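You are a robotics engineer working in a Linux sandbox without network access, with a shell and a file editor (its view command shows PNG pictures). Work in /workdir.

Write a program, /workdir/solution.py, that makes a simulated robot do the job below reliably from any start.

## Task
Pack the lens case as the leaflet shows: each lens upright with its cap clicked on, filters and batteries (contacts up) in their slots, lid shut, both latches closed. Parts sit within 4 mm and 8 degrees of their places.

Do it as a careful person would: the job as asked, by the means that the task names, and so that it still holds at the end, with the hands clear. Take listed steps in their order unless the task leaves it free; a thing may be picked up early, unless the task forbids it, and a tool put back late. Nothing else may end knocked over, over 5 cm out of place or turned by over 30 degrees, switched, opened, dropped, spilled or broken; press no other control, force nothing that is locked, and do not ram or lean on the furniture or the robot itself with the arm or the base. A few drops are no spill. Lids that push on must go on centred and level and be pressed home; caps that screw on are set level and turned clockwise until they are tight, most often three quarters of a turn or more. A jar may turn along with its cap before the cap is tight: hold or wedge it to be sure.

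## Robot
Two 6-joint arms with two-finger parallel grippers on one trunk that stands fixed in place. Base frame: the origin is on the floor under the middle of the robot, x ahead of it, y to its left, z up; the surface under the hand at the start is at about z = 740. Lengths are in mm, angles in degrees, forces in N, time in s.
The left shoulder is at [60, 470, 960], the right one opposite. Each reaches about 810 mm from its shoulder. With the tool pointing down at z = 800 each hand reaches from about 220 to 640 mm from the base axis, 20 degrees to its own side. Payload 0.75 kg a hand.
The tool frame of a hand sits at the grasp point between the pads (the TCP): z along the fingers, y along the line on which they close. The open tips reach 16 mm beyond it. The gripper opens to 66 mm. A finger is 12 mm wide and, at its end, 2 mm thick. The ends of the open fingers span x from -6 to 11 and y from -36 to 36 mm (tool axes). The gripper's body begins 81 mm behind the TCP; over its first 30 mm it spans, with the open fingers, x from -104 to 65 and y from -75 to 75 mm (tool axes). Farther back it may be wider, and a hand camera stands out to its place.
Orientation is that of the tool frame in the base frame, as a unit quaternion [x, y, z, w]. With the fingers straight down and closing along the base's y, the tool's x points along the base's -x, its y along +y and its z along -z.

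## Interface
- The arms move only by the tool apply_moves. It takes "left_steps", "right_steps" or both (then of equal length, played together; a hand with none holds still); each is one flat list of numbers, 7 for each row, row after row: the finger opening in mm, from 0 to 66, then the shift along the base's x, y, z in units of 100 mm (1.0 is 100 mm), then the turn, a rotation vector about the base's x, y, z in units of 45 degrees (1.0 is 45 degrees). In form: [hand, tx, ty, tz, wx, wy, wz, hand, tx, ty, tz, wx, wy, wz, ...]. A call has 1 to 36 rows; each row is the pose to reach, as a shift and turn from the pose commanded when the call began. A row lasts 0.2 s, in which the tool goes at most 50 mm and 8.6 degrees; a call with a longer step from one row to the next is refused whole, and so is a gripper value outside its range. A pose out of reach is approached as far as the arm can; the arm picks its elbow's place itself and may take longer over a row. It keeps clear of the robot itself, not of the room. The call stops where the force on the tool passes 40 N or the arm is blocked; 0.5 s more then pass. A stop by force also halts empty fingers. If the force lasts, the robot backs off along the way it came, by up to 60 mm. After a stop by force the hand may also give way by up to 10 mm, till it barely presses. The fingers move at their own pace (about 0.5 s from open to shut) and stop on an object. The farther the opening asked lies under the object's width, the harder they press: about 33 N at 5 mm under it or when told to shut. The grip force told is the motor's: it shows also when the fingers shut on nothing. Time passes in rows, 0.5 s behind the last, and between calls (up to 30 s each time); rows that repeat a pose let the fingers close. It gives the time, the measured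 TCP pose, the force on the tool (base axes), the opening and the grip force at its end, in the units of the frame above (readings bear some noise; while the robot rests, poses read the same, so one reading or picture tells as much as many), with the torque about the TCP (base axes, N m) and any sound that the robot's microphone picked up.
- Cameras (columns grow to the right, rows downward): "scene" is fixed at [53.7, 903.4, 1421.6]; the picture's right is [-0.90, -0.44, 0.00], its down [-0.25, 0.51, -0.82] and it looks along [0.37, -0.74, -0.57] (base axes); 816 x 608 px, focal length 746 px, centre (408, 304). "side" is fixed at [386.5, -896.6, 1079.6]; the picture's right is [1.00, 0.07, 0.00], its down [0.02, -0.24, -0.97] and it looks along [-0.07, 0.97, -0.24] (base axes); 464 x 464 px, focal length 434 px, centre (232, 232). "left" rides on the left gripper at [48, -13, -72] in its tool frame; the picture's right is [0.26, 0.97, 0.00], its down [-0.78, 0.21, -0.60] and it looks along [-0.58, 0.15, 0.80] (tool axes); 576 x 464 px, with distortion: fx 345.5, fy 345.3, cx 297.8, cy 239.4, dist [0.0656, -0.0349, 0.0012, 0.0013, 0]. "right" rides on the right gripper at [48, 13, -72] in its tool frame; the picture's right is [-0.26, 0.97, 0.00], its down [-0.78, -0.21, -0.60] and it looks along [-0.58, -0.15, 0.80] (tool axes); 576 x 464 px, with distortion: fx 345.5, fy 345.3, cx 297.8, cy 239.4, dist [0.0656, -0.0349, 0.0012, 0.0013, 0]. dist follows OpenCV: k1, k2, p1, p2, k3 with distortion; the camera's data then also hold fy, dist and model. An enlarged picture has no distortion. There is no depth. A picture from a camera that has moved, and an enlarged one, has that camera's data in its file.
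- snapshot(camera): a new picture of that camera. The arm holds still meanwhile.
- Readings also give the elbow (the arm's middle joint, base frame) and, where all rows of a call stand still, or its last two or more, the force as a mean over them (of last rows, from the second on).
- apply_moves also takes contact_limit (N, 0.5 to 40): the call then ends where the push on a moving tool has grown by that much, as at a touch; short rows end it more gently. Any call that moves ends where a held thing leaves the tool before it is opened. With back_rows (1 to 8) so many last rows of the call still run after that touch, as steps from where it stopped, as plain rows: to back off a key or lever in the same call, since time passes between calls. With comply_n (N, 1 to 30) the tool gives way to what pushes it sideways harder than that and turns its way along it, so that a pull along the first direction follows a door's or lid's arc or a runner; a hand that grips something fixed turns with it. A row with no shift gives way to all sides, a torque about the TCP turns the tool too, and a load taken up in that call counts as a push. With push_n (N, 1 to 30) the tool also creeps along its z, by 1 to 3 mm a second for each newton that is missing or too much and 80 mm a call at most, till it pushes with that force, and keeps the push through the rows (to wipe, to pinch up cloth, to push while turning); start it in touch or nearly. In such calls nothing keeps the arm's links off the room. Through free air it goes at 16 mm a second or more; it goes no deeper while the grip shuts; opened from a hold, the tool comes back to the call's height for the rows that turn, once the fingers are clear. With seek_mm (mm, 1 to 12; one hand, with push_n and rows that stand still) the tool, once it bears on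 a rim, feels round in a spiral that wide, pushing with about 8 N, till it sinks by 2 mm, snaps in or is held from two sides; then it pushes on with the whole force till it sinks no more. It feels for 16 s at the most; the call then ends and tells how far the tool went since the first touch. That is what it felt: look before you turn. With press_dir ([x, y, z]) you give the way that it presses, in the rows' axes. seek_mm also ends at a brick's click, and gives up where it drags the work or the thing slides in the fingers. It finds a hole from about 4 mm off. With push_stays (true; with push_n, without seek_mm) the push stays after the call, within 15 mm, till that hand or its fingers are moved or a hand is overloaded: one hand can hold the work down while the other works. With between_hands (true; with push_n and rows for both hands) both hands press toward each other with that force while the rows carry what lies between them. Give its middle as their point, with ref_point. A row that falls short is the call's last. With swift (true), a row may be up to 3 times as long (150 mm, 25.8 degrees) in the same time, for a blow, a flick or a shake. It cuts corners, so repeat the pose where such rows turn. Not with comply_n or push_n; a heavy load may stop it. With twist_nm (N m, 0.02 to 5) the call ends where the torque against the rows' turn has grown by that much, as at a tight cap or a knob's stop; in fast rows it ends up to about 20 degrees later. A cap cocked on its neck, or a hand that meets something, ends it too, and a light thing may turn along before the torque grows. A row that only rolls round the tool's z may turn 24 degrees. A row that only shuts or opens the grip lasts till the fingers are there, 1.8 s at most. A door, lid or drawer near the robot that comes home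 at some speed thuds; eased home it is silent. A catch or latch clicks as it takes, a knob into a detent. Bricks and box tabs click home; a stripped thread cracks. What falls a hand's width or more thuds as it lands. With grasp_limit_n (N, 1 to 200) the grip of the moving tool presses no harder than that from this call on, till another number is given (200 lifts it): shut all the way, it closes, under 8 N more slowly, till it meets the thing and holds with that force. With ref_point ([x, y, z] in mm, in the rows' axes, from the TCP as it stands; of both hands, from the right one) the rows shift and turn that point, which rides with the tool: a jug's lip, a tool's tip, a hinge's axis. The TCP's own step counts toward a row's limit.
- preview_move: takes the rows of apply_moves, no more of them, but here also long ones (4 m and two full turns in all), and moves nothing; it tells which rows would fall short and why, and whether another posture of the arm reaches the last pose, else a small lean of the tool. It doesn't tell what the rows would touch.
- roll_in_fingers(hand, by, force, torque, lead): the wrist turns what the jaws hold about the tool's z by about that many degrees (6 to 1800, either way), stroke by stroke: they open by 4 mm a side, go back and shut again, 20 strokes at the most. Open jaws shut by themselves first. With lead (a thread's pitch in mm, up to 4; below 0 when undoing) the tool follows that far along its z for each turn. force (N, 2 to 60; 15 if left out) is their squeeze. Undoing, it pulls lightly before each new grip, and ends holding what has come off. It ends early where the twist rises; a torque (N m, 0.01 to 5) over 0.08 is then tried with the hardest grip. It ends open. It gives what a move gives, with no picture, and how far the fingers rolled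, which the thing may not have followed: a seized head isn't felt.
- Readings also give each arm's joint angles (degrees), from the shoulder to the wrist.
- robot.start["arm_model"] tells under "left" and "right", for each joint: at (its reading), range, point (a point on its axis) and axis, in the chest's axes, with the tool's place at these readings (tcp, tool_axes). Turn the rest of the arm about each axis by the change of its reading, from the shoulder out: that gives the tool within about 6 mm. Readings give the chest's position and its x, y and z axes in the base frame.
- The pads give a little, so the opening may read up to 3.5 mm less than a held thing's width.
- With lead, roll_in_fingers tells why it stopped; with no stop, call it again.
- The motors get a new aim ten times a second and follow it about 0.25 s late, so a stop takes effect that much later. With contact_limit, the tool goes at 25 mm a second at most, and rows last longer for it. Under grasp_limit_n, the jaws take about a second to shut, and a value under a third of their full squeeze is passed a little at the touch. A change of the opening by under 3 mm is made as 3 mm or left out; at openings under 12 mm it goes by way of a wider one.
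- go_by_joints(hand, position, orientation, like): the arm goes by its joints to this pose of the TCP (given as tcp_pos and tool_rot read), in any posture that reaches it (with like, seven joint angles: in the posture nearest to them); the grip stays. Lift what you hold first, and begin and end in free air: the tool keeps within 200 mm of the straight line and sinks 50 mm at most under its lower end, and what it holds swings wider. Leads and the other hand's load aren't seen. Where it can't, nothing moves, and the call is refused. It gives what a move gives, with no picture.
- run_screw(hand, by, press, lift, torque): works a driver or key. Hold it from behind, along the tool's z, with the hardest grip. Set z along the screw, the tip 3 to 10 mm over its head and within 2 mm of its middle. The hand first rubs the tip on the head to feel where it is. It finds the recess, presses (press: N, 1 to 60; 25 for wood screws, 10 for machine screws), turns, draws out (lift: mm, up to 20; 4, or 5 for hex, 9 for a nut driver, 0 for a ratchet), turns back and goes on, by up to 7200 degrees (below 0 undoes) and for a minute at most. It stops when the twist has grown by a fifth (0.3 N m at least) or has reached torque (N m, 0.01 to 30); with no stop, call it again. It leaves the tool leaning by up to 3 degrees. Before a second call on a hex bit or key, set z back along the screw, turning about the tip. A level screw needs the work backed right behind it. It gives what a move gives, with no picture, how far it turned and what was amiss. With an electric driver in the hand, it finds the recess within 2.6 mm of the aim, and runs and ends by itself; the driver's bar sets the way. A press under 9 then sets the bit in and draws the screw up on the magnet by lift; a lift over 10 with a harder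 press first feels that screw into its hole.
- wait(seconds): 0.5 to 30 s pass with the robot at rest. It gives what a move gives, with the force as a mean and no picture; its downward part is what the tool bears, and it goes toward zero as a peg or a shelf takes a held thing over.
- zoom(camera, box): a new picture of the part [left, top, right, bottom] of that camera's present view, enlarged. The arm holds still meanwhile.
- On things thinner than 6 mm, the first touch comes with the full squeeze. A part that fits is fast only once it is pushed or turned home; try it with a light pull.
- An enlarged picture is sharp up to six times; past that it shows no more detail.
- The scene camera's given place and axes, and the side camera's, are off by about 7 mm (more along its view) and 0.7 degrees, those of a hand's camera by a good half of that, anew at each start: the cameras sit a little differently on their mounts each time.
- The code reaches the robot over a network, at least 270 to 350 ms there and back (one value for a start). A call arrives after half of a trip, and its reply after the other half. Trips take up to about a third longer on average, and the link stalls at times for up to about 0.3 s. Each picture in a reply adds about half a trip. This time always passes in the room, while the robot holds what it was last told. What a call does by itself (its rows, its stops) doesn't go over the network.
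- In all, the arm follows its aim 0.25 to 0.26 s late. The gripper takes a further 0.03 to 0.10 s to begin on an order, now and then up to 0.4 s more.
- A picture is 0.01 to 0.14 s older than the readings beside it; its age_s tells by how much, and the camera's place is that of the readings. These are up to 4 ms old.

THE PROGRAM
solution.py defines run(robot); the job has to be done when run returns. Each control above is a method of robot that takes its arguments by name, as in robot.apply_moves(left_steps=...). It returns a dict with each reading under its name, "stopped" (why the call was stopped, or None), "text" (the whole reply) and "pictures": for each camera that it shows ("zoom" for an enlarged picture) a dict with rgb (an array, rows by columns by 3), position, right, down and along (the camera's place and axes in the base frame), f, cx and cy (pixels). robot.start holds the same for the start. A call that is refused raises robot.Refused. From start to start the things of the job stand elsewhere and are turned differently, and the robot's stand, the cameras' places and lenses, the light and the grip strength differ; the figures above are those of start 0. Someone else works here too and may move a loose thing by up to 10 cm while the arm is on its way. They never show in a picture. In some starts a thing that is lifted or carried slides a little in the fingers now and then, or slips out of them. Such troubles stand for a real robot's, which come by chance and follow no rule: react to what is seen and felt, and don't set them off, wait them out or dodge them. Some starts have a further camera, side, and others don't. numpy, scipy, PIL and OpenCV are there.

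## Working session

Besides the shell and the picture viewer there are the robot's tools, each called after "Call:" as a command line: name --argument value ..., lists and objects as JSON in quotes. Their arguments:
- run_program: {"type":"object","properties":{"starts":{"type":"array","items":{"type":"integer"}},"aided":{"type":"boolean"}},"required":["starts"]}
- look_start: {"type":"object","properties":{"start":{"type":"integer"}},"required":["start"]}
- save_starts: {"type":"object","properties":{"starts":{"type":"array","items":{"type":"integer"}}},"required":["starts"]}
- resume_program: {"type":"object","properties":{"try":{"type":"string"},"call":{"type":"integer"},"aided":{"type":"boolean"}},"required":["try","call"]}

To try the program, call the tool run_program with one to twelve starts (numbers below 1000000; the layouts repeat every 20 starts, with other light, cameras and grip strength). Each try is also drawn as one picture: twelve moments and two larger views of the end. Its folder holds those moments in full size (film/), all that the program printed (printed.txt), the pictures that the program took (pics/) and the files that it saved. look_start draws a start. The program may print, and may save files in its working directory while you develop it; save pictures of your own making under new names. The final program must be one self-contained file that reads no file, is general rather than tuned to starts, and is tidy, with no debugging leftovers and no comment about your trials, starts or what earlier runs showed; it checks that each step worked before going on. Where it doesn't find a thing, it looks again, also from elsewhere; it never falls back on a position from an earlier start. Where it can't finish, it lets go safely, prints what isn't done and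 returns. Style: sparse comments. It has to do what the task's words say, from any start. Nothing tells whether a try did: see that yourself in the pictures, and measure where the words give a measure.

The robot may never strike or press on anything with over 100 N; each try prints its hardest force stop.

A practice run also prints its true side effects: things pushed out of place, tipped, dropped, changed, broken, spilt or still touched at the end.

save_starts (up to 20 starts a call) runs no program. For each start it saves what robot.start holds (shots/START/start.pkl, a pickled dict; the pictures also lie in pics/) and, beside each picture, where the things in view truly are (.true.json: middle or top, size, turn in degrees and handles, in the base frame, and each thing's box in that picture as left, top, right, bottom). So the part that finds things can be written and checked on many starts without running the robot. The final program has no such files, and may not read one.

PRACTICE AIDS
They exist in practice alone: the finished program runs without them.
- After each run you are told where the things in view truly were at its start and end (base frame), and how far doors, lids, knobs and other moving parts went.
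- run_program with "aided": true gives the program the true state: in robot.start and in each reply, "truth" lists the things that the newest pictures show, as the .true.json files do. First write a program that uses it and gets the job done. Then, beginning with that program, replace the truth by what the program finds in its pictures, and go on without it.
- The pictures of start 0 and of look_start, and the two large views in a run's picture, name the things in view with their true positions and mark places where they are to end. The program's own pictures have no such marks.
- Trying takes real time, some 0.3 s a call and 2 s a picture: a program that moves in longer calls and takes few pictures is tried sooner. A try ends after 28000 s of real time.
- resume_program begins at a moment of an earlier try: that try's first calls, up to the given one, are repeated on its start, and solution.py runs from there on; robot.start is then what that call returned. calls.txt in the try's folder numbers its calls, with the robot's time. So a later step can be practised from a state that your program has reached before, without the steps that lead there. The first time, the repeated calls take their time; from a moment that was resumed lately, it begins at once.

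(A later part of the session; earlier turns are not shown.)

```bash
cd /workdir; cat src/search.py src/hand.py
```

```text
import numpy as np
from parts import *

AREA = np.array([[-185.0, -410.0], [270.0, 640.0]])
FLAT = np.diag([3, 3, 0.3, 0.3, 0.3, 6.0]) ** 2
LOOSE = np.diag([3, 3, 1.5, 6, 6, 6.0]) ** 2


def ground(pts, case):
    """Height of the surface under each point."""
    z = np.full(pts.shape[:-1], TABLE)
    for solid in (MAT_SOLID, RACK_SOLID):
        z[np.all(np.abs(pts - solid.T[:3, 3])[..., :2] < solid.half[:2], -1)] = solid.T[2, 3] + solid.half[2]
    local = carry(inv(case), pts)[..., :2]
    over = np.all(np.abs(local) < CASE, -1)
    x, y = local[over].T
    hollow = [np.hypot(x - LENS_ROW, y - at) < r for at, r in LENS_HOLES.values()] \
        + [(abs(x - SLOT_ROW) < 26) & (abs(y - at) < 4.5) for at in FILTER_SLOTS.values()] \
        + [(abs(x - SLOT_ROW) < 20) & (abs(y - at) < 11.5) for at in BATTERY_SLOTS]
    z[over] = np.where(np.any(hollow, 0), FLOOR, FOAM)
    return z


def lowered(kind, R, p, case):
    """The places p, moved up or down till parts with turns R touch the ground."""
    pts = kind.hull @ np.swapaxes(R, -1, -2) + p[..., None, :]
    return p + np.max(ground(pts, case) - pts[..., 2], -1)[..., None] * UP


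def rests(kind):
    """The turns in which a part can lie on level ground."""
    ways = {"lens": [(0, 0, 1), (180, 0, 1), (90, 0, 20)], "cap": [(0, 0, 1), (180, 0, 1)],
            "filter": [(0, 0, 10), (90, 0, 5)], "battery": [(0, 0, 10), (180, 0, 10), (90, 0, 20), (90, 90, 20)]}
    return [np.array([rz(18 * k) @ ry(tilt) @ rz(roll) for k in range(n)]) for tilt, roll, n in ways[kind.family]]


def levelled(kind, T):
    """The nearest turn with a face, or a round part's side, straight down."""
    R = T[:3, :3]
    axes = [R[:, 2], unit(UP - R[2, 2] * R[:, 2])] if kind.round else R.T
    up = max((s * a for a in axes for s in (-1, 1)), key=lambda a: a[2])
    return rot(unit(np.cross(up, UP)) * np.arccos(min(1, up[2]))) @ R


def support(kind, views, R, p, solids):
    """How well the colours in all views bear out each pose."""
    total, weight = np.zeros(len(p)), np.full(len(p), 0.15)
    for view in views:
        for seen in np.array_split(np.flatnonzero(view.sees(p + 10 * UP, solids)), len(p) // 2000 + 1):
            found, share = kind.evidence(view, R[seen], p[seen])
            total[seen] += found
            weight[seen] += share
    return total / weight


def grid_over(area, case, step=5.0):
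    grid = np.stack(np.meshgrid(*[np.arange(a, b, step) for a, b in area.T], [0.0]), -1).reshape(-1, 3)
    in_case = np.all(np.abs(carry(inv(case), grid)[:, :2]) < CASE, 1)
    return grid + np.where(in_case, FOAM, ground(grid, case))[:, None] * UP


def guesses(kind, views, grid, solids, count):
    """The likeliest poses on a grid of points of the ground."""
    found = []
    for turns in rests(kind):
        p = grid + np.abs(turns[0][2]) @ kind.half * UP
        votes = sum(view.sees(p, solids) * sample(view.maps[np.unique(kind.probe_colours)].max(0), view.project(p) / 2 + 0.75)
                    for view in views)
        p = p[votes > 0.1]
        for solid in solids:
            p = p[solid.distance(p) > min(kind.half) - 3]
        if len(p):
            scores = np.array([support(kind, views, np.broadcast_to(R, (len(p), 3, 3)), p, solids) for R in turns])
            score, turn = scores.max(0) - 0.1 * (turns[0][2, 2] < -0.5), scores.argmax(0)
            for _ in range(count):
                k = np.argmax(score)
                found.append((score[k], pose(turns[turn[k]], p[k])))
                score[np.linalg.norm(p - p[k], axis=1) < 22] = -1
    return [T for score, T in sorted(found, key=lambda f: -f[0])[:count] if score > 0.1]


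def polish(kind, views, T, case, solids):
    """A pose near T, level or not, that suits the colours better."""
    rng = np.random.default_rng(0)
    for spread in (1.0, 0.8, 0.6, 0.4, 0.25):
        R = Rotation.from_rotvec(rng.normal(size=(120, 3)) * 0.25 * spread).as_matrix() @ T[:3, :3]
        p = lowered(kind, R, T[:3, 3] + rng.normal(size=(120, 3)) * 4 * spread, case)
        best = np.argsort(-support(kind, views, R, p, solids))[:10]
        T = pose(Rotation.from_matrix(R[best]).mean().as_matrix(), p[best].mean(0))
    return T


class Sighting:
    """A pose fitted to a part's edges, and how sure the pictures make it."""
    SURE = 0.72

    def __init__(self, kind, views, T, cov, solids, reach=8.0):
        self.T, self.edges, self.sight = refit(kind, views, T, cov, solids, reach)
        self.kind, self.solid = kind, kind.solid.moved(self.T)
        self.colours = support(kind, views, self.T[None, :3, :3], self.T[None, :3, 3], solids)[0]
        self.score = (self.edges + 0.5 * self.colours) * min(1, 0.5 + self.sight)

    def clashes(self, solid):
        return solid.distance(carry(self.T, self.kind.hull)).min() < -5 or solid.distance(self.T[:3, 3]) < 0


def resting(kind, views, T, case, solids):
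    """The best sighting near T of a part that lies on the ground; one that leans needs something to lean on."""
    loose = Sighting(kind, views, T, LOOSE, solids)
    hull = carry(loose.T, kind.hull)
    heights = ground(hull, case)
    propped = any(abs(s.distance(hull).min()) < 3 for s in solids)
    gap = np.min(hull[:, 2] - heights)
    loose.score -= 0.07 + 0.3 * (np.ptp(heights) == 0 and not propped) + 0.04 * np.clip(abs(gap) - 2.5, 0, 4 if propped else 20)
    options = [loose]
    for near in (T, loose.T):
        R = levelled(kind, near)
        p = lowered(kind, R, near[:3, 3], case)
        if abs(p[2] - near[2, 3]) < 6:
            options.append(Sighting(kind, views, pose(R, p), FLAT, solids))
    for option in options:
        option.score -= 0.2 * (option.T[2, 2] < -0.5 and kind.family != "filter")
    return max(options, key=lambda s: s.score)


def sightings(kind, views, grid, case, solids):
    rough, found = [], []
    for T in guesses(kind, views, grid, solids, 16):
        near = [view for view in views if view.sees(T[None, :3, 3] + 10 * UP, solids)[0]]
        rough.append((Sighting(kind, near, T, FLAT, solids).score, T, near))
    for _, T, near in sorted(rough, key=lambda r: -r[0])[:4]:
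        found.append(resting(kind, near, T, case, solids))
        if found[-1].edges < 0.75:
            found.append(resting(kind, near, polish(kind, near, T, case, solids), case, solids))
    return found


def identify(kinds, views, grid, case, solids, hints=()):
    """Sightings of as many of the kinds as can be found; the surest come first and rule out their places."""
    left, found, solids = list(kinds), [], list(solids)
    while left:
        pool = [s for kind in dict.fromkeys(left) for s in sightings(kind, views, grid, case, solids)] + list(hints)
        pool = [s for s in pool if s.kind in left and not any(s.clashes(f.solid) for f in found)]
        bar = max(Sighting.SURE, max([s.score for s in pool], default=0) - 0.35)
        before = len(found)
        for s in sorted(pool, key=lambda s: -s.score):
            if s.score >= bar and s.kind in left and not any(s.clashes(f.solid) for f in found):
                found.append(s)
                solids.append(s.solid)
                left.remove(s.kind)
        if len(found) == before:
            break
    return found
import numpy as np
from calib import *


def blend(A, B, s):
    return pose(rot(s * rotvec(B[:3, :3] @ A[:3, :3].T)) @ A[:3, :3], A[:3, 3] + s * (B[:3, 3] - A[:3, 3]))


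def apart(A, B):
    """Distance between two poses in mm, a degree counting as five."""
    return max(float(np.linalg.norm(A[:3, 3] - B[:3, 3])), 5 * angle_between(A, B))


class Setback(Exception):
    """A step that cannot be made or did not come off."""


class Hand:
    """One arm. Its aims allow for the sag and drag of its soft joints; poses are true ones in the mat's frame."""
    SAG = np.array([0, 0.137, 0.175, 1.0, 0.4, 0])
    DRAG = np.array([0.18, 0.6, 0.45, 0.22, 0.05, 0.22])
    GIVE = np.degrees(1 / np.array([43, 265, 227, 10.4, 37, 10.4]))
    HOOK = np.array([0.6, 0, 0, -1.0, 0, 1.2])

    def __init__(self, robot, side):
        self.robot, self.side, self.sign = robot, side, 1 if side == "left" else -1
        self.chain = Chain(robot.start["arm_model"][side], np.array(robot.start["chest position"]))
        self.grip, self.load, self.bias, self.heard = OPEN, 0.0, np.zeros(6), ""
        self.call("wait", seconds=1.0)
        self.aim, self.synced = self.chain.fk(self.q), False
        view = View(robot.snapshot(camera=side)["pictures"][side])
        self.given = inv(self.chain.fk(self.q)) @ view.read
        self.calib = Calibration(self.chain, fit_mount(view, self.width, self.given))

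    def call(self, control, **arguments):
        try:
            reply = getattr(self.robot, control)(**arguments)
        except self.robot.Refused as refusal:
            raise Setback(str(refusal))
        self.heard += str(reply.get("heard", ""))
        if control != "snapshot":
            self.read(lambda name: np.array(reply[f"{self.side}_{name}"]))
        return reply

    def read(self, get):
        q = get("joint angles")[Chain.ORDER]
        T, axes, points = self.chain.frames(q)
        J = np.vstack([np.radians(np.cross(axes, T[:3, 3] - points)).T, axes.T, 1.3 * np.eye(6)])
        miss = difference(pose(Rotation.from_quat(get("tool_rot")).as_matrix(), get("tcp_pos")), T)
        self.q = q + np.linalg.lstsq(J, np.r_[miss, np.zeros(6)], rcond=None)[0]
        self.width = float(get("grip_width"))

    @property
    def T(self):
        return self.calib.tool(self.q)

    def torques(self, q, point, force):
        _, axes, points = self.chain.frames(q)
        return np.sum(axes * np.cross((point - points) / 1000, force), 1)

    def sag(self, q):
        T, axes, points = self.chain.frames(q)
        shoulder, elbow, wrist = points[1:4]
        masses = np.array([(shoulder + elbow) / 2, (elbow + wrist) / 2, wrist + T[:3, :3] @ (-10, 0, 70), T[:3, 3]])
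        torques = np.einsum("jc,mjc->mj", axes, np.cross((masses[:, None] - points) / 1000, -9.81 * UP))
        own = 0.8 * torques[0] * (np.arange(6) < 2) + 0.85 * torques[1] * (np.arange(6) < 3) + 0.95 * torques[2]
        return self.SAG * own + self.GIVE * self.load * torques[3] - self.bias

    def joints(self, T, near=None):
        q = self.calib.joints(T, self.q if near is None else near)
        if q is None or self.chain.slack(q) < 2.5:
            raise Setback("out of reach")
        return q

    def line(self, poses, q=None):
        """Joint readings along straight lines through the poses."""
        path = [self.q if q is None else q]
        A = self.calib.tool(path[0])
        for B in poses:
            n = int(apart(A, B) / 10) + 1
            for k in range(1, n + 1):
                path.append(self.joints(blend(A, B, k / n), path[-1]))
            A = B

    def timed(self, path, speed=35, fine=False, push=None):
        """Joint aims, one for each row, that take the readings along a path; fine ones end very gently."""
        poses = [self.chain.fk(q) for q in path]
        s = np.cumsum([0] + [apart(a, b) + 1e-6 for a, b in zip(poses, poses[1:])])
        left, marks = 0.0, [s[-1]]
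        while True:
            braked = max(min(0.16 + 1.1 * left ** 0.5, 5.5), 0.5 * left - 7) if fine else 3 + 0.7 * left
            left += min(speed, braked, 5 + 0.45 * (s[-1] - left))
            if left >= s[-1] - 0.5:
                break
            marks.insert(0, s[-1] - left)
        at = np.array([0.0] + marks)
        qs = np.stack([np.interp(at, s, path[:, j]) for j in range(6)], 1)
        ways = np.tanh(np.diff(qs, axis=0) / np.maximum(np.diff(at), 1e-3)[:, None] / 0.012)
        self.goal = qs[-1]
        return [q - self.sag(q) + self.DRAG * way for q, way in zip(qs[1:], ways)]

    def play(self, poses, **options):
        rows = []
        for T in poses:
            d = difference(T, self.aim)
            rows += [self.grip, *(d[:3] / 100), *(d[3:] / 45)]
        reply = self.call("apply_moves", **{self.side + "_steps": [float(v) for v in rows]}, **options)
        self.aim = poses[-1]
        return reply

    def catch(self):
        """After a stop the command is the measured pose, from which the arm would sag."""
        self.aim, self.synced = self.chain.fk(self.q), False
        self.play([blend(self.aim, self.chain.fk(self.q - self.sag(self.q)), s) for s in (0.5, 1)])

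    def send(self, aims):
        poses, last = [], self.aim
        for T in map(self.chain.fk, aims):
            n = int(apart(last, T) / 42) + 1
            poses += [blend(last, T, k / n) for k in range(1, n + 1)]
            last = T
        cut = (len(poses) - 1) % 36 + 1
        while poses:
            reply = self.play(poses[:cut])
            poses, cut = poses[cut:], 36
            if reply["stopped"] or "short by" in reply["text"]:
                self.catch()
                raise Setback(reply["stopped"] or "a move fell short")

    def follow(self, path, speed=35, fine=False):
        self.send(self.timed(path, speed, fine))

    def move(self, *poses, speed=20, fine=False):
        self.follow(self.line(poses), speed, fine)

    def descent(self, T, height=22):
        """A path down to T on which the joints that would stand still come in early, always from one side."""
        path = self.line([T], self.joints(shifted(T, height * UP), self.calib.joints(T)))
        s = np.linspace(0, 1, 17)
        path = np.stack([np.interp(s, np.linspace(0, 1, len(path)), path[:, j]) for j in range(6)], 1)
        return path + np.outer(np.maximum(0, 1 - s / 0.75) ** 1.5, self.HOOK)

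    def adapt(self, gain):
        self.bias = np.clip(self.bias + gain * (self.goal - self.q), -2, 2)

    def hop(self, T):
        """Small corrections stick in the joints, so each one is a hop and a new, smooth approach."""
        path = self.descent(T)
        up = self.timed(self.line([self.calib.tool(path[0])]), 14)
        self.send(up + up[-1:] + self.timed(path, 14, True))

    def press(self, T, force, rows=3):
        """Aims beyond T by as much as the joints give under that force."""
        q = self.joints(T)
        give = self.GIVE * self.torques(q, self.chain.fk(q)[:3, 3], np.asarray(force, float))
        self.send([q - self.sag(q) + self.DRAG * np.sign(give) + give * min(1, (k + 1) / rows) for k in range(rows + 2)])

    def seek(self, radius):
        self.play([self.aim] * 3, push_n=6, seek_mm=radius, press_dir=[0, 0, -1])
        self.catch()

    def jump(self, q):
        T, like = self.chain.fk(q - self.sag(q)), np.zeros(7)
        like[Chain.ORDER] = q
        reply = self.call("go_by_joints", hand=self.side, position=T[:3, 3].tolist(), like=like.tolist(),
                          orientation=Rotation.from_matrix(T[:3, :3]).as_quat().tolist())
        self.aim, self.synced = T, True
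        if reply["stopped"]:
            self.catch()
            raise Setback(reply["stopped"])

    def fingers(self, grip, force=200):
        self.grip = grip
        self.play([self.aim], grasp_limit_n=force)

    def picture(self):
        view = View(self.call("snapshot", camera=self.side)["pictures"][self.side])
        self.q = self.chain.ik(view.read @ inv(self.given), self.q)
        view.T = self.calib.mount
        view.blind = view.cover(finger_hulls(self.width), 4)
        view.T = self.T @ self.calib.mount
        return view
```

```bash
cd /workdir; cat src/plan.py src/bench.py
```

```text
import numpy as np
from hand import *
from search import *

PINCH = np.array([3.9, 0.0, 12.0])
RISE = 60.0


class Room:
    """Solids to keep clear of."""

    def __init__(self, solids):
        self.solids = solids
        middle = np.array([s.T[:3, 3] for s in solids])
        reach = np.array([np.abs(s.T[:3, :3]) @ s.half for s in solids])
        self.low, self.high = middle - reach, middle + reach

    def gap(self, pts, far=30.0):
        near = np.maximum(self.low - pts.max(0), pts.min(0) - self.high).max(1) < far
        return min([far] + [self.solids[k].distance(pts).min() for k in np.flatnonzero(near)])


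def tool_at(p, R, point=PINCH):
    return pose(R, np.asarray(p, float) - R @ point)


def fingertip(p, R):
    """The pose with turn R in which the lowest corner of the shut fingers is at p."""
    return tool_at(p, R, TIP - 4.9 * np.clip(10 * R[2, 0], -1, 1) * X)


def body_points(hand, T, q):
    elbow, wrist = carry(hand.calib.base(), hand.chain.frames(q)[2][2:4])
    return np.vstack([carry(T, BODY), np.linspace(wrist, elbow, 8) - 32 * UP])


def posture(hand, T):
    """Joint readings for a pose that leaves the joints room to work, or None."""
    q = hand.calib.joints(T)
    if q is None or hand.chain.slack(q) < 7 or q[4] < 14 or abs(q[3]) > 115 or q[2] < 24:
        return None
    return q


def stance(hand, T, width, room, rise=RISE):
    """How ill a pose suits the arm and its surroundings, coming down from above; infinite where it won't do."""
    q = posture(hand, T)
    if q is None or posture(hand, shifted(T, rise * UP)) is None:
        return np.inf
    fingers = carry(T, finger_points(width))
    if room.gap(fingers, 1) < 0.3:
        return np.inf
    body = body_points(hand, T, q)
    tips = room.gap(np.vstack([fingers + h * UP for h in (4, rise / 3, rise)]), 8)
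    space = min(room.gap(body), room.gap(body + rise * UP))
    if tips < 1.5 or space < 9:
        return np.inf
    return 8 / tips + 40 / (space - 5) + abs(q[3]) / 60 + 25 / min(q[4], 45) + 60 / min(q[2], 50) \
        + 4 / min(hand.chain.slack(q), 20)


def best_pose(hand, options, width, room, rise=25.0):
    """Of (pose, extra cost) pairs the pose that suits best and is not far to go, or None."""
    costs = [stance(hand, T, width, room, rise) + extra for T, extra in options]
    costs = [c + np.abs(posture(hand, T) - hand.q).max() / 120 if c < np.inf else c for c, (T, _) in zip(costs, options)]
    return options[np.argmin(costs)][0] if min(costs, default=np.inf) < np.inf else None


def vantage(hand, point, distance, room, screens, headings=range(0, 360, 20)):
    """A pose from which the camera sees a point beyond the fingertips, from as nearly above as can be."""
    target = carry(hand.calib.mount, distance * unit([0, -0.26, 1]))
    options = []
    for heading in headings:
        for tilt in (5, 15, 25, 35, 45):
            T = tool_at(point, tool_rot(heading, tilt), target)
            eye = carry(T, hand.calib.mount[:3, 3])
            if room.gap(carry(T, finger_points(OPEN))) > 20 and not any(s.hides(eye, point[None])[0] for s in screens):
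                options.append((T, 6 * (1 - unit(eye - point)[2])))
    return best_pose(hand, options, OPEN, room)


def route(hand, goal, room, above, cargo):
    """Joint path to the readings goal: up in the room, across in the room above, and down; cargo(T) gives points."""
    ends = [hand.T, hand.calib.tool(goal)]

    def gap(q, where):
        T = hand.calib.tool(q)
        return min(where.gap(cargo(T)), where.gap(body_points(hand, T, q)))

    def clear(path, where, need):
        return all(hand.chain.slack(q) > 3 and gap(q, where) > need for q in path)

    def climb(q, T, z):
        rise = z - T[2, 3]
        if rise < 5:
            return q[None]
        inward = unit((carry(hand.calib.base(), hand.chain.shoulder) - T[:3, 3]) * (1, 1, 0))
        for back in (0, 0.6, -0.4):
            stops = [shifted(T, min(rise, 40) * UP), shifted(T, rise * UP + back * max(0, rise - 40) * inward)]
            try:
                path = hand.line(stops, q)
            except Setback:
                continue
            if path[:, 4].min() > 6 and clear(path[2::2], room, min(gap(q, room), 8) - 3):
                return path
        return None

    def across(a, b):
        return np.linspace(a, b, int(np.abs(a - b).max() / 4) + 2)

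    def level(path):
        """The same way with the tool turning about the vertical, as far as the arm can."""
        poses = [hand.calib.tool(q) for q in path]
        yaw = np.unwrap([np.arctan2(T[1, 1], T[0, 1]) for T in poses])
        first, last = (pose(rot(-yaw[k] * UP) @ poses[k][:3, :3]) for k in (0, -1))
        for share in (1.0, 0.6):
            better = [hand.calib.joints(blend(T, pose(rot(a * UP) @ blend(first, last, s)[:3, :3], T[:3, 3]), share), q)
                      for T, q, a, s in zip(poses, path, yaw, np.linspace(0, 1, len(path)))]
            if all(q is not None and q[4] > 10 and hand.chain.slack(q) > 3 for q in better):
                return np.array(better)
        return path

    options = sorted(((z, pull) for z in (0, 100, 125, 150, 190, 240, 310) for pull in (0, 70, 150)),
                     key=lambda o: sum(max(0, o[0] - T[2, 3]) for T in ends) + 1.2 * o[1])
    climbs = {}
    for margin in (22, 12):
        for z, pull in options:
            if z not in climbs:
                climbs[z] = [climb(q, T, z) for q, T in zip((hand.q, goal), ends)]
            up, down = climbs[z]
            if up is None or down is None:
                continue
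            middle = (up[-1] + down[-1]) / 2
            if pull:
                middle = hand.calib.joints(shifted(hand.calib.tool(middle), (-pull, 0, pull / 4)), middle)
                if middle is None:
                    continue
            over = np.vstack([across(up[-1], middle)[:-1], across(middle, down[-1])])
            over = level(over) if hand.load else over
            if clear(over[::-1], above, margin):
                return np.vstack([up[:-1], over, down[::-1][1:]])
    raise Setback("no clear way")


class Grip:
    """A way to hold a part: the tool's pose in the part's frame, the part's width between the pads, and a cost."""

    def __init__(self, G, width, cost=0.0):
        self.G, self.width, self.cost = G, width, cost
        self.opening = min(OPEN, width + 14)


def grips_for(kind):
    h = kind.half[2]
    steep, flat = (0, 10, 20, 30, 38, 45, 53), (45, 60, 75, 90, 105, 120, 135)
    ways = {"lens": [(0, steep, (0, 0, h - 12), 0), (0, flat, (0, 0, 0), 1)],
            "cap": [(0, (0, 8, 16, 24, 32), (0, 0, 2.8), 0)],
            "filter": [(0, steep[:4], (0, 0, 15), 0), (0, steep[4:], (-3.8, 0, 13), 1), (0, flat[1:4], (-2.5, 0, 0), 2),
                       (90, steep[:4], (0, 0, 15), 4)],
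            "battery": [(side, pitches, (0, 0, z), cost + side / 90) for side in (0, 90)
                        for pitches, z, cost in ((steep, h - 12, 0), (flat, 0, 1))]}
    grips = []
    for side, pitches, pinch, cost in ways[kind.family]:
        for pitch in pitches:
            for spin in (0, 180):
                G = tool_at(pinch, tool_rot(side, pitch, spin))
                sides_unseen = kind.family != "cap" and np.hypot(*carry(G, (48, 0, -72))[:2]) < 36
                grips.append(Grip(G, 2 * kind.half[0 if side else 1],
                                  cost + 1.5 * sides_unseen + pitch / 12 * (kind.family == "cap")))
    return grips


def symmetries(kind):
    if kind.round:
        return np.array([pose(rz(a)) for a in range(0, 360, 15)])
    return np.array([pose(rz(a) @ rx(b)) for a in (0, 180) for b in ((0, 90, 180, 270) if kind.family == "filter" else (0,))])


class Place:
    """A pose in which a part can rest, and how far it sinks into a hole there."""

    def __init__(self, T, depth=0.0):
        self.T, self.depth = T, depth


def holds(hands, kind, T, room, grips):
    """For each hand and grip that can hold a part at T, the cost and the pose of the tool."""
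    if kind.round and abs(T[2, 2]) < 0.999:
        side = unit(np.cross(UP, T[:3, 2]))
        T = pose(np.column_stack([np.cross(side, T[:3, 2]), side, T[:3, 2]]), T[:3, 3])
    found, turned = {}, T @ symmetries(kind)
    for grip in grips:
        tools = turned @ grip.G
        for tool in tools[(tools[:, 2, 2] < -0.5) & (np.abs(tools[:, 2, 1]) < 0.22)]:
            lean = 3 * (1 + tool[2, 2]) + 8 * abs(tool[2, 1])
            for hand in hands:
                cost = stance(hand, tool, grip.opening, room) + lean + grip.cost / 2
                if cost < found.get((hand, grip), (np.inf,))[0]:
                    found[hand, grip] = (cost, tool)
    return found


def prospects(hands, kind, goals, stops, room, grips):
    """The cost of getting a part to a goal from each stop, and from each hand's grip."""
    table = {place: holds(hands, kind, place.T, room, grips) for place in goals + stops}
    from_place, from_grip = dict.fromkeys(goals, 0.0), {}
    for _ in range(4):
        for place, rest in from_place.items():
            for key, (cost, _) in table[place].items():
                from_grip[key] = min(from_grip.get(key, np.inf), cost + rest)
        for place in stops:
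            costs = [cost + from_grip[key] for key, (cost, _) in table[place].items() if key in from_grip]
            if costs:
                from_place[place] = min(costs) + 5
    return from_place, from_grip
import numpy as np
from plan import *

TABLE_SOLID = block((-400, -900, -200), (900, 1200, TABLE))
LEAFLET = Solid(pose(ry(22), (180, 420, TABLE)) @ pose(None, (50, 0, 165)), (50, 290, 165))
PLATFORM = block((-400, -800, 600), (168, 800, 823))
WALLS = [block((x - 2, -145, 0), (x + 2, 145, RIM)) for x in (-88, 88)] \
    + [block((-90, y - 2, 0), (90, y + 2, RIM)) for y in (-143, 143)]
UNSEEN = block((*AREA[0], TABLE), (*AREA[1], 58))
SURVEY = [(-40, 250), (120, 330), (-20, 480), (-130, 330), (-40, -250), (130, -250), (150, -350), (20, -370)]
FURTHER = [(-150, 170), (130, 470), (-130, 520), (0, 580), (190, 220), (0, 70), (-20, -70), (-150, 0), (-150, -170),
           (-130, -340), (200, -200)]


class Part:
    """A thing to pack; T is None while its pose is unknown, and last is where it was."""

    def __init__(self, kind):
        self.kind, self.name = kind, f"{kind.colour} {kind.family}".strip()
        self.T, self.last, self.packed = None, None, False
        self.grips = grips_for(kind)

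    @property
    def solid(self):
        return self.kind.solid.moved(self.T)

    def lose(self):
        if self.T is not None:
            self.T, self.last, self.packed = None, self.T[:3, 3], False


class Bench:
    """What is known of the work, and the ways to look at it and to move about it."""

    def __init__(self, robot):
        self.hands = [Hand(robot, side) for side in ("left", "right")]
        self.parts = [Part(kind) for kind in KINDS]
        self.case, self.lid, self.latches = np.eye(4), LID_OPEN, dict.fromkeys(LATCHES, LATCH_OPEN)
        self.busy, self.carried, self.held = [], None, None
        self.white = {}

    def screens(self, *skip):
        """Solids that stand on the mat and on the case."""
        return [RACK_SOLID, LID_SOLID.moved(self.case @ lid_pose(self.lid))] \
            + [LATCH_SOLID.moved(self.case @ latch_pose(*latch)) for latch in self.latches.items() if latch[0] not in skip] \
            + [part.solid for part in self.parts if part.T is not None and part not in skip]

    def solids(self, *skip):
        return self.screens(*skip) + [FOAM_SOLID.moved(self.case)]

    def room(self, *skip, extra=()):
        return Room(self.solids(self.carried, *skip) + [wall.moved(self.case) for wall in WALLS] + list(extra)
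                    + [TABLE_SOLID, MAT_SOLID, LEAFLET, PLATFORM.moved(self.hands[0].calib.base())])

    def start(self):
        self.hands[1].jump(self.hands[1].chain.ik(pose(tool_rot(0, 10, 180), (330, -420, 1050))))
        for hand in self.hands:
            self.use(hand)
            self.find_bearings(hand)
            T = vantage(hand, FOAM * UP - 20 * X, 220, self.room(extra=[UNSEEN]), [], hand.sign * np.array([-90, -70, -50]))
            if T is not None:
                self.travel(hand, T)
                self.look(hand)

    def find_bearings(self, hand):
        for x, y, tilt in ((390, 40, 36), (400, 40, 48), (330, 40, 30), (360, -30, 40), (360, 110, 40)):
            q = hand.chain.ik(pose(tool_rot(-20 * hand.sign, tilt), (x, y + 30 * hand.sign, 990)))
            if q is None:
                continue
            hand.calib.restart(np.eye(4))
            hand.jump(q)
            seen = find_case(hand.picture(), 751)
            if seen is not None:
                hand.calib.restart(self.case @ inv(seen))
                if self.look(hand, 0.3).score > 100:
                    return
        raise Setback("the open case was not found")

    def use(self, *hands):
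        """Parks any other hand that is still over the work."""
        for other in [hand for hand in self.busy if hand not in hands]:
            self.travel(other, pose(tool_rot(0, 10, 180), (-80, 420 * other.sign, 260)))
            self.busy.remove(other)
        self.busy += [hand for hand in hands if hand not in self.busy]

    def travel(self, hand, T, *skip, fine=False):
        """Goes to T over everything; a fine approach ends from above and teaches the arm its error there."""
        body = finger_points(hand.width)[::2]
        hanging = np.zeros((0, 3))
        if self.carried is not None and hand.load:
            shape = self.carried.kind.solid.points(15)
            body = np.vstack([body, carry(self.held, shape)])
            hanging = shape - np.linalg.norm(self.held[:3, 3] - PINCH) * UP
        if not hand.synced:
            hand.jump(hand.q)
        down = hand.descent(T) if fine else [hand.joints(T, hand.calib.joints(T))]
        path = route(hand, down[0], self.room(*skip), self.room(extra=[UNSEEN]),
                     lambda at: np.vstack([carry(at, body), carry(at, PINCH) + hanging]))
        hand.follow(np.vstack([path[:-1], down]), fine=fine)
        if fine:
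            hand.adapt(1.0)

    def look(self, hand, spread=0.7):
        """Takes a picture, and by it corrects the hand's pose, the case's and those of the parts nearby."""
        view = hand.picture()
        expected, cov = hand.calib.expect(hand.q)
        if self.carried is not None:
            self.carried.T = hand.T @ self.held
        view.T = expected
        case, info, view.score, share = track(view, cov, self.case, spread, self.screens(), self.lid == LID_OPEN)
        if share < 0.3:
            case, info = self.refind_case(view, expected, cov) or (case, info)
        if view.score > 30:
            hand.calib.learn(hand.q, view.T, info)
            self.shift_case(case)
        view.T = hand.T @ hand.calib.mount
        white = mat_colour(view, self.case, self.solids())
        if white is not None or hand not in self.white:
            self.white[hand] = np.array([-0.1, -0.08, 4.8]) if white is None else white
        view.maps = colour_maps(view, self.white[hand])
        if self.carried is not None:
            self.measure_held(hand, view)
        for part in self.parts:
            if part.T is not None and part is not self.carried and self.lid == LID_OPEN:
                self.check(part, view)
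        return view

    def refind_case(self, view, expected, cov):
        before, view.T = view.T, expected
        seen = find_case(view, 0.0)
        if seen is not None:
            case, info, score, share = track(view, cov, shifted(seen, -seen[2, 3] * UP), 3.0, self.screens()[:1], True)
            if share > 0.4:
                view.score = score
                return case, info
        view.T = before
        return None

    def shift_case(self, case):
        for part in self.parts:
            if part.T is not None and np.all(np.abs(carry(inv(self.case), part.T[:3, 3])[:2]) < CASE):
                part.T = case @ inv(self.case) @ part.T
        self.case = case

    def check(self, part, view):
        """Follows a part that shows well in a picture, or gives it up as gone."""
        p = part.T[:3, 3]
        if np.linalg.norm(p - view.eye) > 270 or not view.inside(view.project(p), -40):
            return
        level = angle_between(levelled(part.kind, part.T), part.T) < 1
        seen = Sighting(part.kind, [view], part.T, FLAT if level else LOOSE, self.solids(part))
        if seen.sight > 0.3 and seen.edges > 0.55:
            part.T = seen.T
        elif seen.sight > 0.6 and seen.edges < 0.35 and not part.packed:
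            part.lose()

    def measure_held(self, hand, view):
        """The carried part's pose in the fingers, in which it may have swung or slid."""
        part, tool = self.carried, hand.T
        R = self.held[:3, :3]
        across = unit(Y - R[1, 2] * R[:, 2]) if part.kind.round else max(np.vstack([R.T, -R.T]), key=lambda a: a[1])
        held = pose(rot(np.cross(across, Y)) @ R, self.held[:3, 3] * (1, 0, 1))
        axes = block_diag(tool[:3, :3], tool[:3, :3])
        cov = axes @ np.diag([2.5, 0.6, 2.5, 1.2, 4.0, 1.2]) ** 2 @ axes.T
        best = None
        for swing, slide in [(0, 0)] + [(a, d) for a in (0, 12, -12, 25, -25, 40, -40, 60, -60) for d in (0, 6, -6)][1:]:
            T = tool @ pose(ry(swing), PINCH) @ pose(None, -PINCH) @ held
            seen = Sighting(part.kind, [view], shifted(T, slide * UP), cov, [FOAM_SOLID.moved(self.case)], 12)
            best = seen if best is None or seen.score > best.score + 0.03 else best
            if best.edges > 0.6 and (swing, slide) == (0, 0):
                break
        self.held = inv(tool) @ best.T if best.edges > 0.4 else held
        part.T = tool @ self.held

    def view_of(self, point, distance):
        """A picture of a point, by the hand at work if that can get one well, else by the one on that side."""
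        room = self.room(extra=[UNSEEN])
        for hand in sorted(self.hands, key=lambda h: -h.sign * point[1] - 170 * (h in self.busy)):
            T = vantage(hand, point, distance, room, self.screens()[:2])
            if T is not None:
                self.use(hand)
                try:
                    self.travel(hand, T)
                except Setback:
                    continue
                return self.look(hand)
        return None

    def seats(self, part):
        """The places in the case that a part belongs in."""
        kind = part.kind
        if kind.family == "cap":
            lens = self.lens_for(part)
            return [Place(pose(None, carry(lens.T, (lens.kind.half[2] + 4) * UP)))] if lens.packed else []
        if kind.family == "lens":
            spots = [pose(None, (LENS_ROW, LENS_HOLES[kind.colour][0], 0))]
        else:
            spots = [pose(rz(90), (SLOT_ROW, y, 0))
                     for y in ([FILTER_SLOTS[kind.colour]] if kind.family == "filter" else BATTERY_SLOTS)]
        return self.free(part, [Place(shifted(self.case @ T, (FLOOR + kind.half[2]) * UP), FOAM - FLOOR) for T in spots])

    def slots(self, part):
        """All slots that a filter can stand in."""
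        if part.kind.family != "filter":
            return []
        return self.free(part, [Place(pose(rz(90), (RACK_ROW, y, 27)), 12) for y in RACK_SLOTS] + [
            Place(self.case @ pose(rz(90), (SLOT_ROW, y, FLOOR + 25)), FOAM - FLOOR) for y in FILTER_SLOTS.values()])

    def free(self, part, places):
        others = [p.solid for p in self.parts if p.T is not None and p is not part]
        return [place for place in places if all(s.distance(place.T[:3, 3]) > 0 for s in others)]

    def lens_for(self, cap):
        return next(p for p in self.parts if p.kind.family == "lens" and p.kind.colour == cap.kind.colour)

    def identify(self, views, grid):
        lost = [part for part in self.parts if part.T is None]
        hints = [Sighting(part.kind, views, place.T, np.diag([1.5, 1.5, 2, 2, 2, 2]) ** 2, self.solids())
                 for part in lost for place in self.slots(part) + self.seats(part) * (part.last is not None)]
        for seen in identify([part.kind for part in lost], views, grid, self.case, self.solids(), hints):
            next(part for part in lost if part.kind is seen.kind and part.T is None).T = seen.T

    def survey(self):
        views = [self.view_of(np.array([*spot, 20.0]), 290) for spot in SURVEY]
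        grid = grid_over(AREA, self.case)
        self.identify([view for view in views if view is not None], grid[grid[:, 2] < FOAM])

    def search(self, part):
        """Looks for a lost part, first round where it was and then farther and farther off."""
        spots = [np.array([*spot, 20.0]) for spot in FURTHER + SURVEY]
        if part.last is not None:
            at = np.array([*np.clip(part.last[:2], AREA[0] + 30, AREA[1] - 90), 20.0])
            spots = [at, at - 40 * X] + sorted(spots, key=lambda spot: np.linalg.norm(spot - at))
        views = []
        for spot in spots:
            view = self.view_of(spot, 270)
            if view is not None:
                views = views[-4:] + [view]
                grid = grid_over(AREA, self.case)
                self.identify(views, grid[view.inside(view.project(grid))])
            if part.T is not None:
                return
        raise Setback("it was not found")
```

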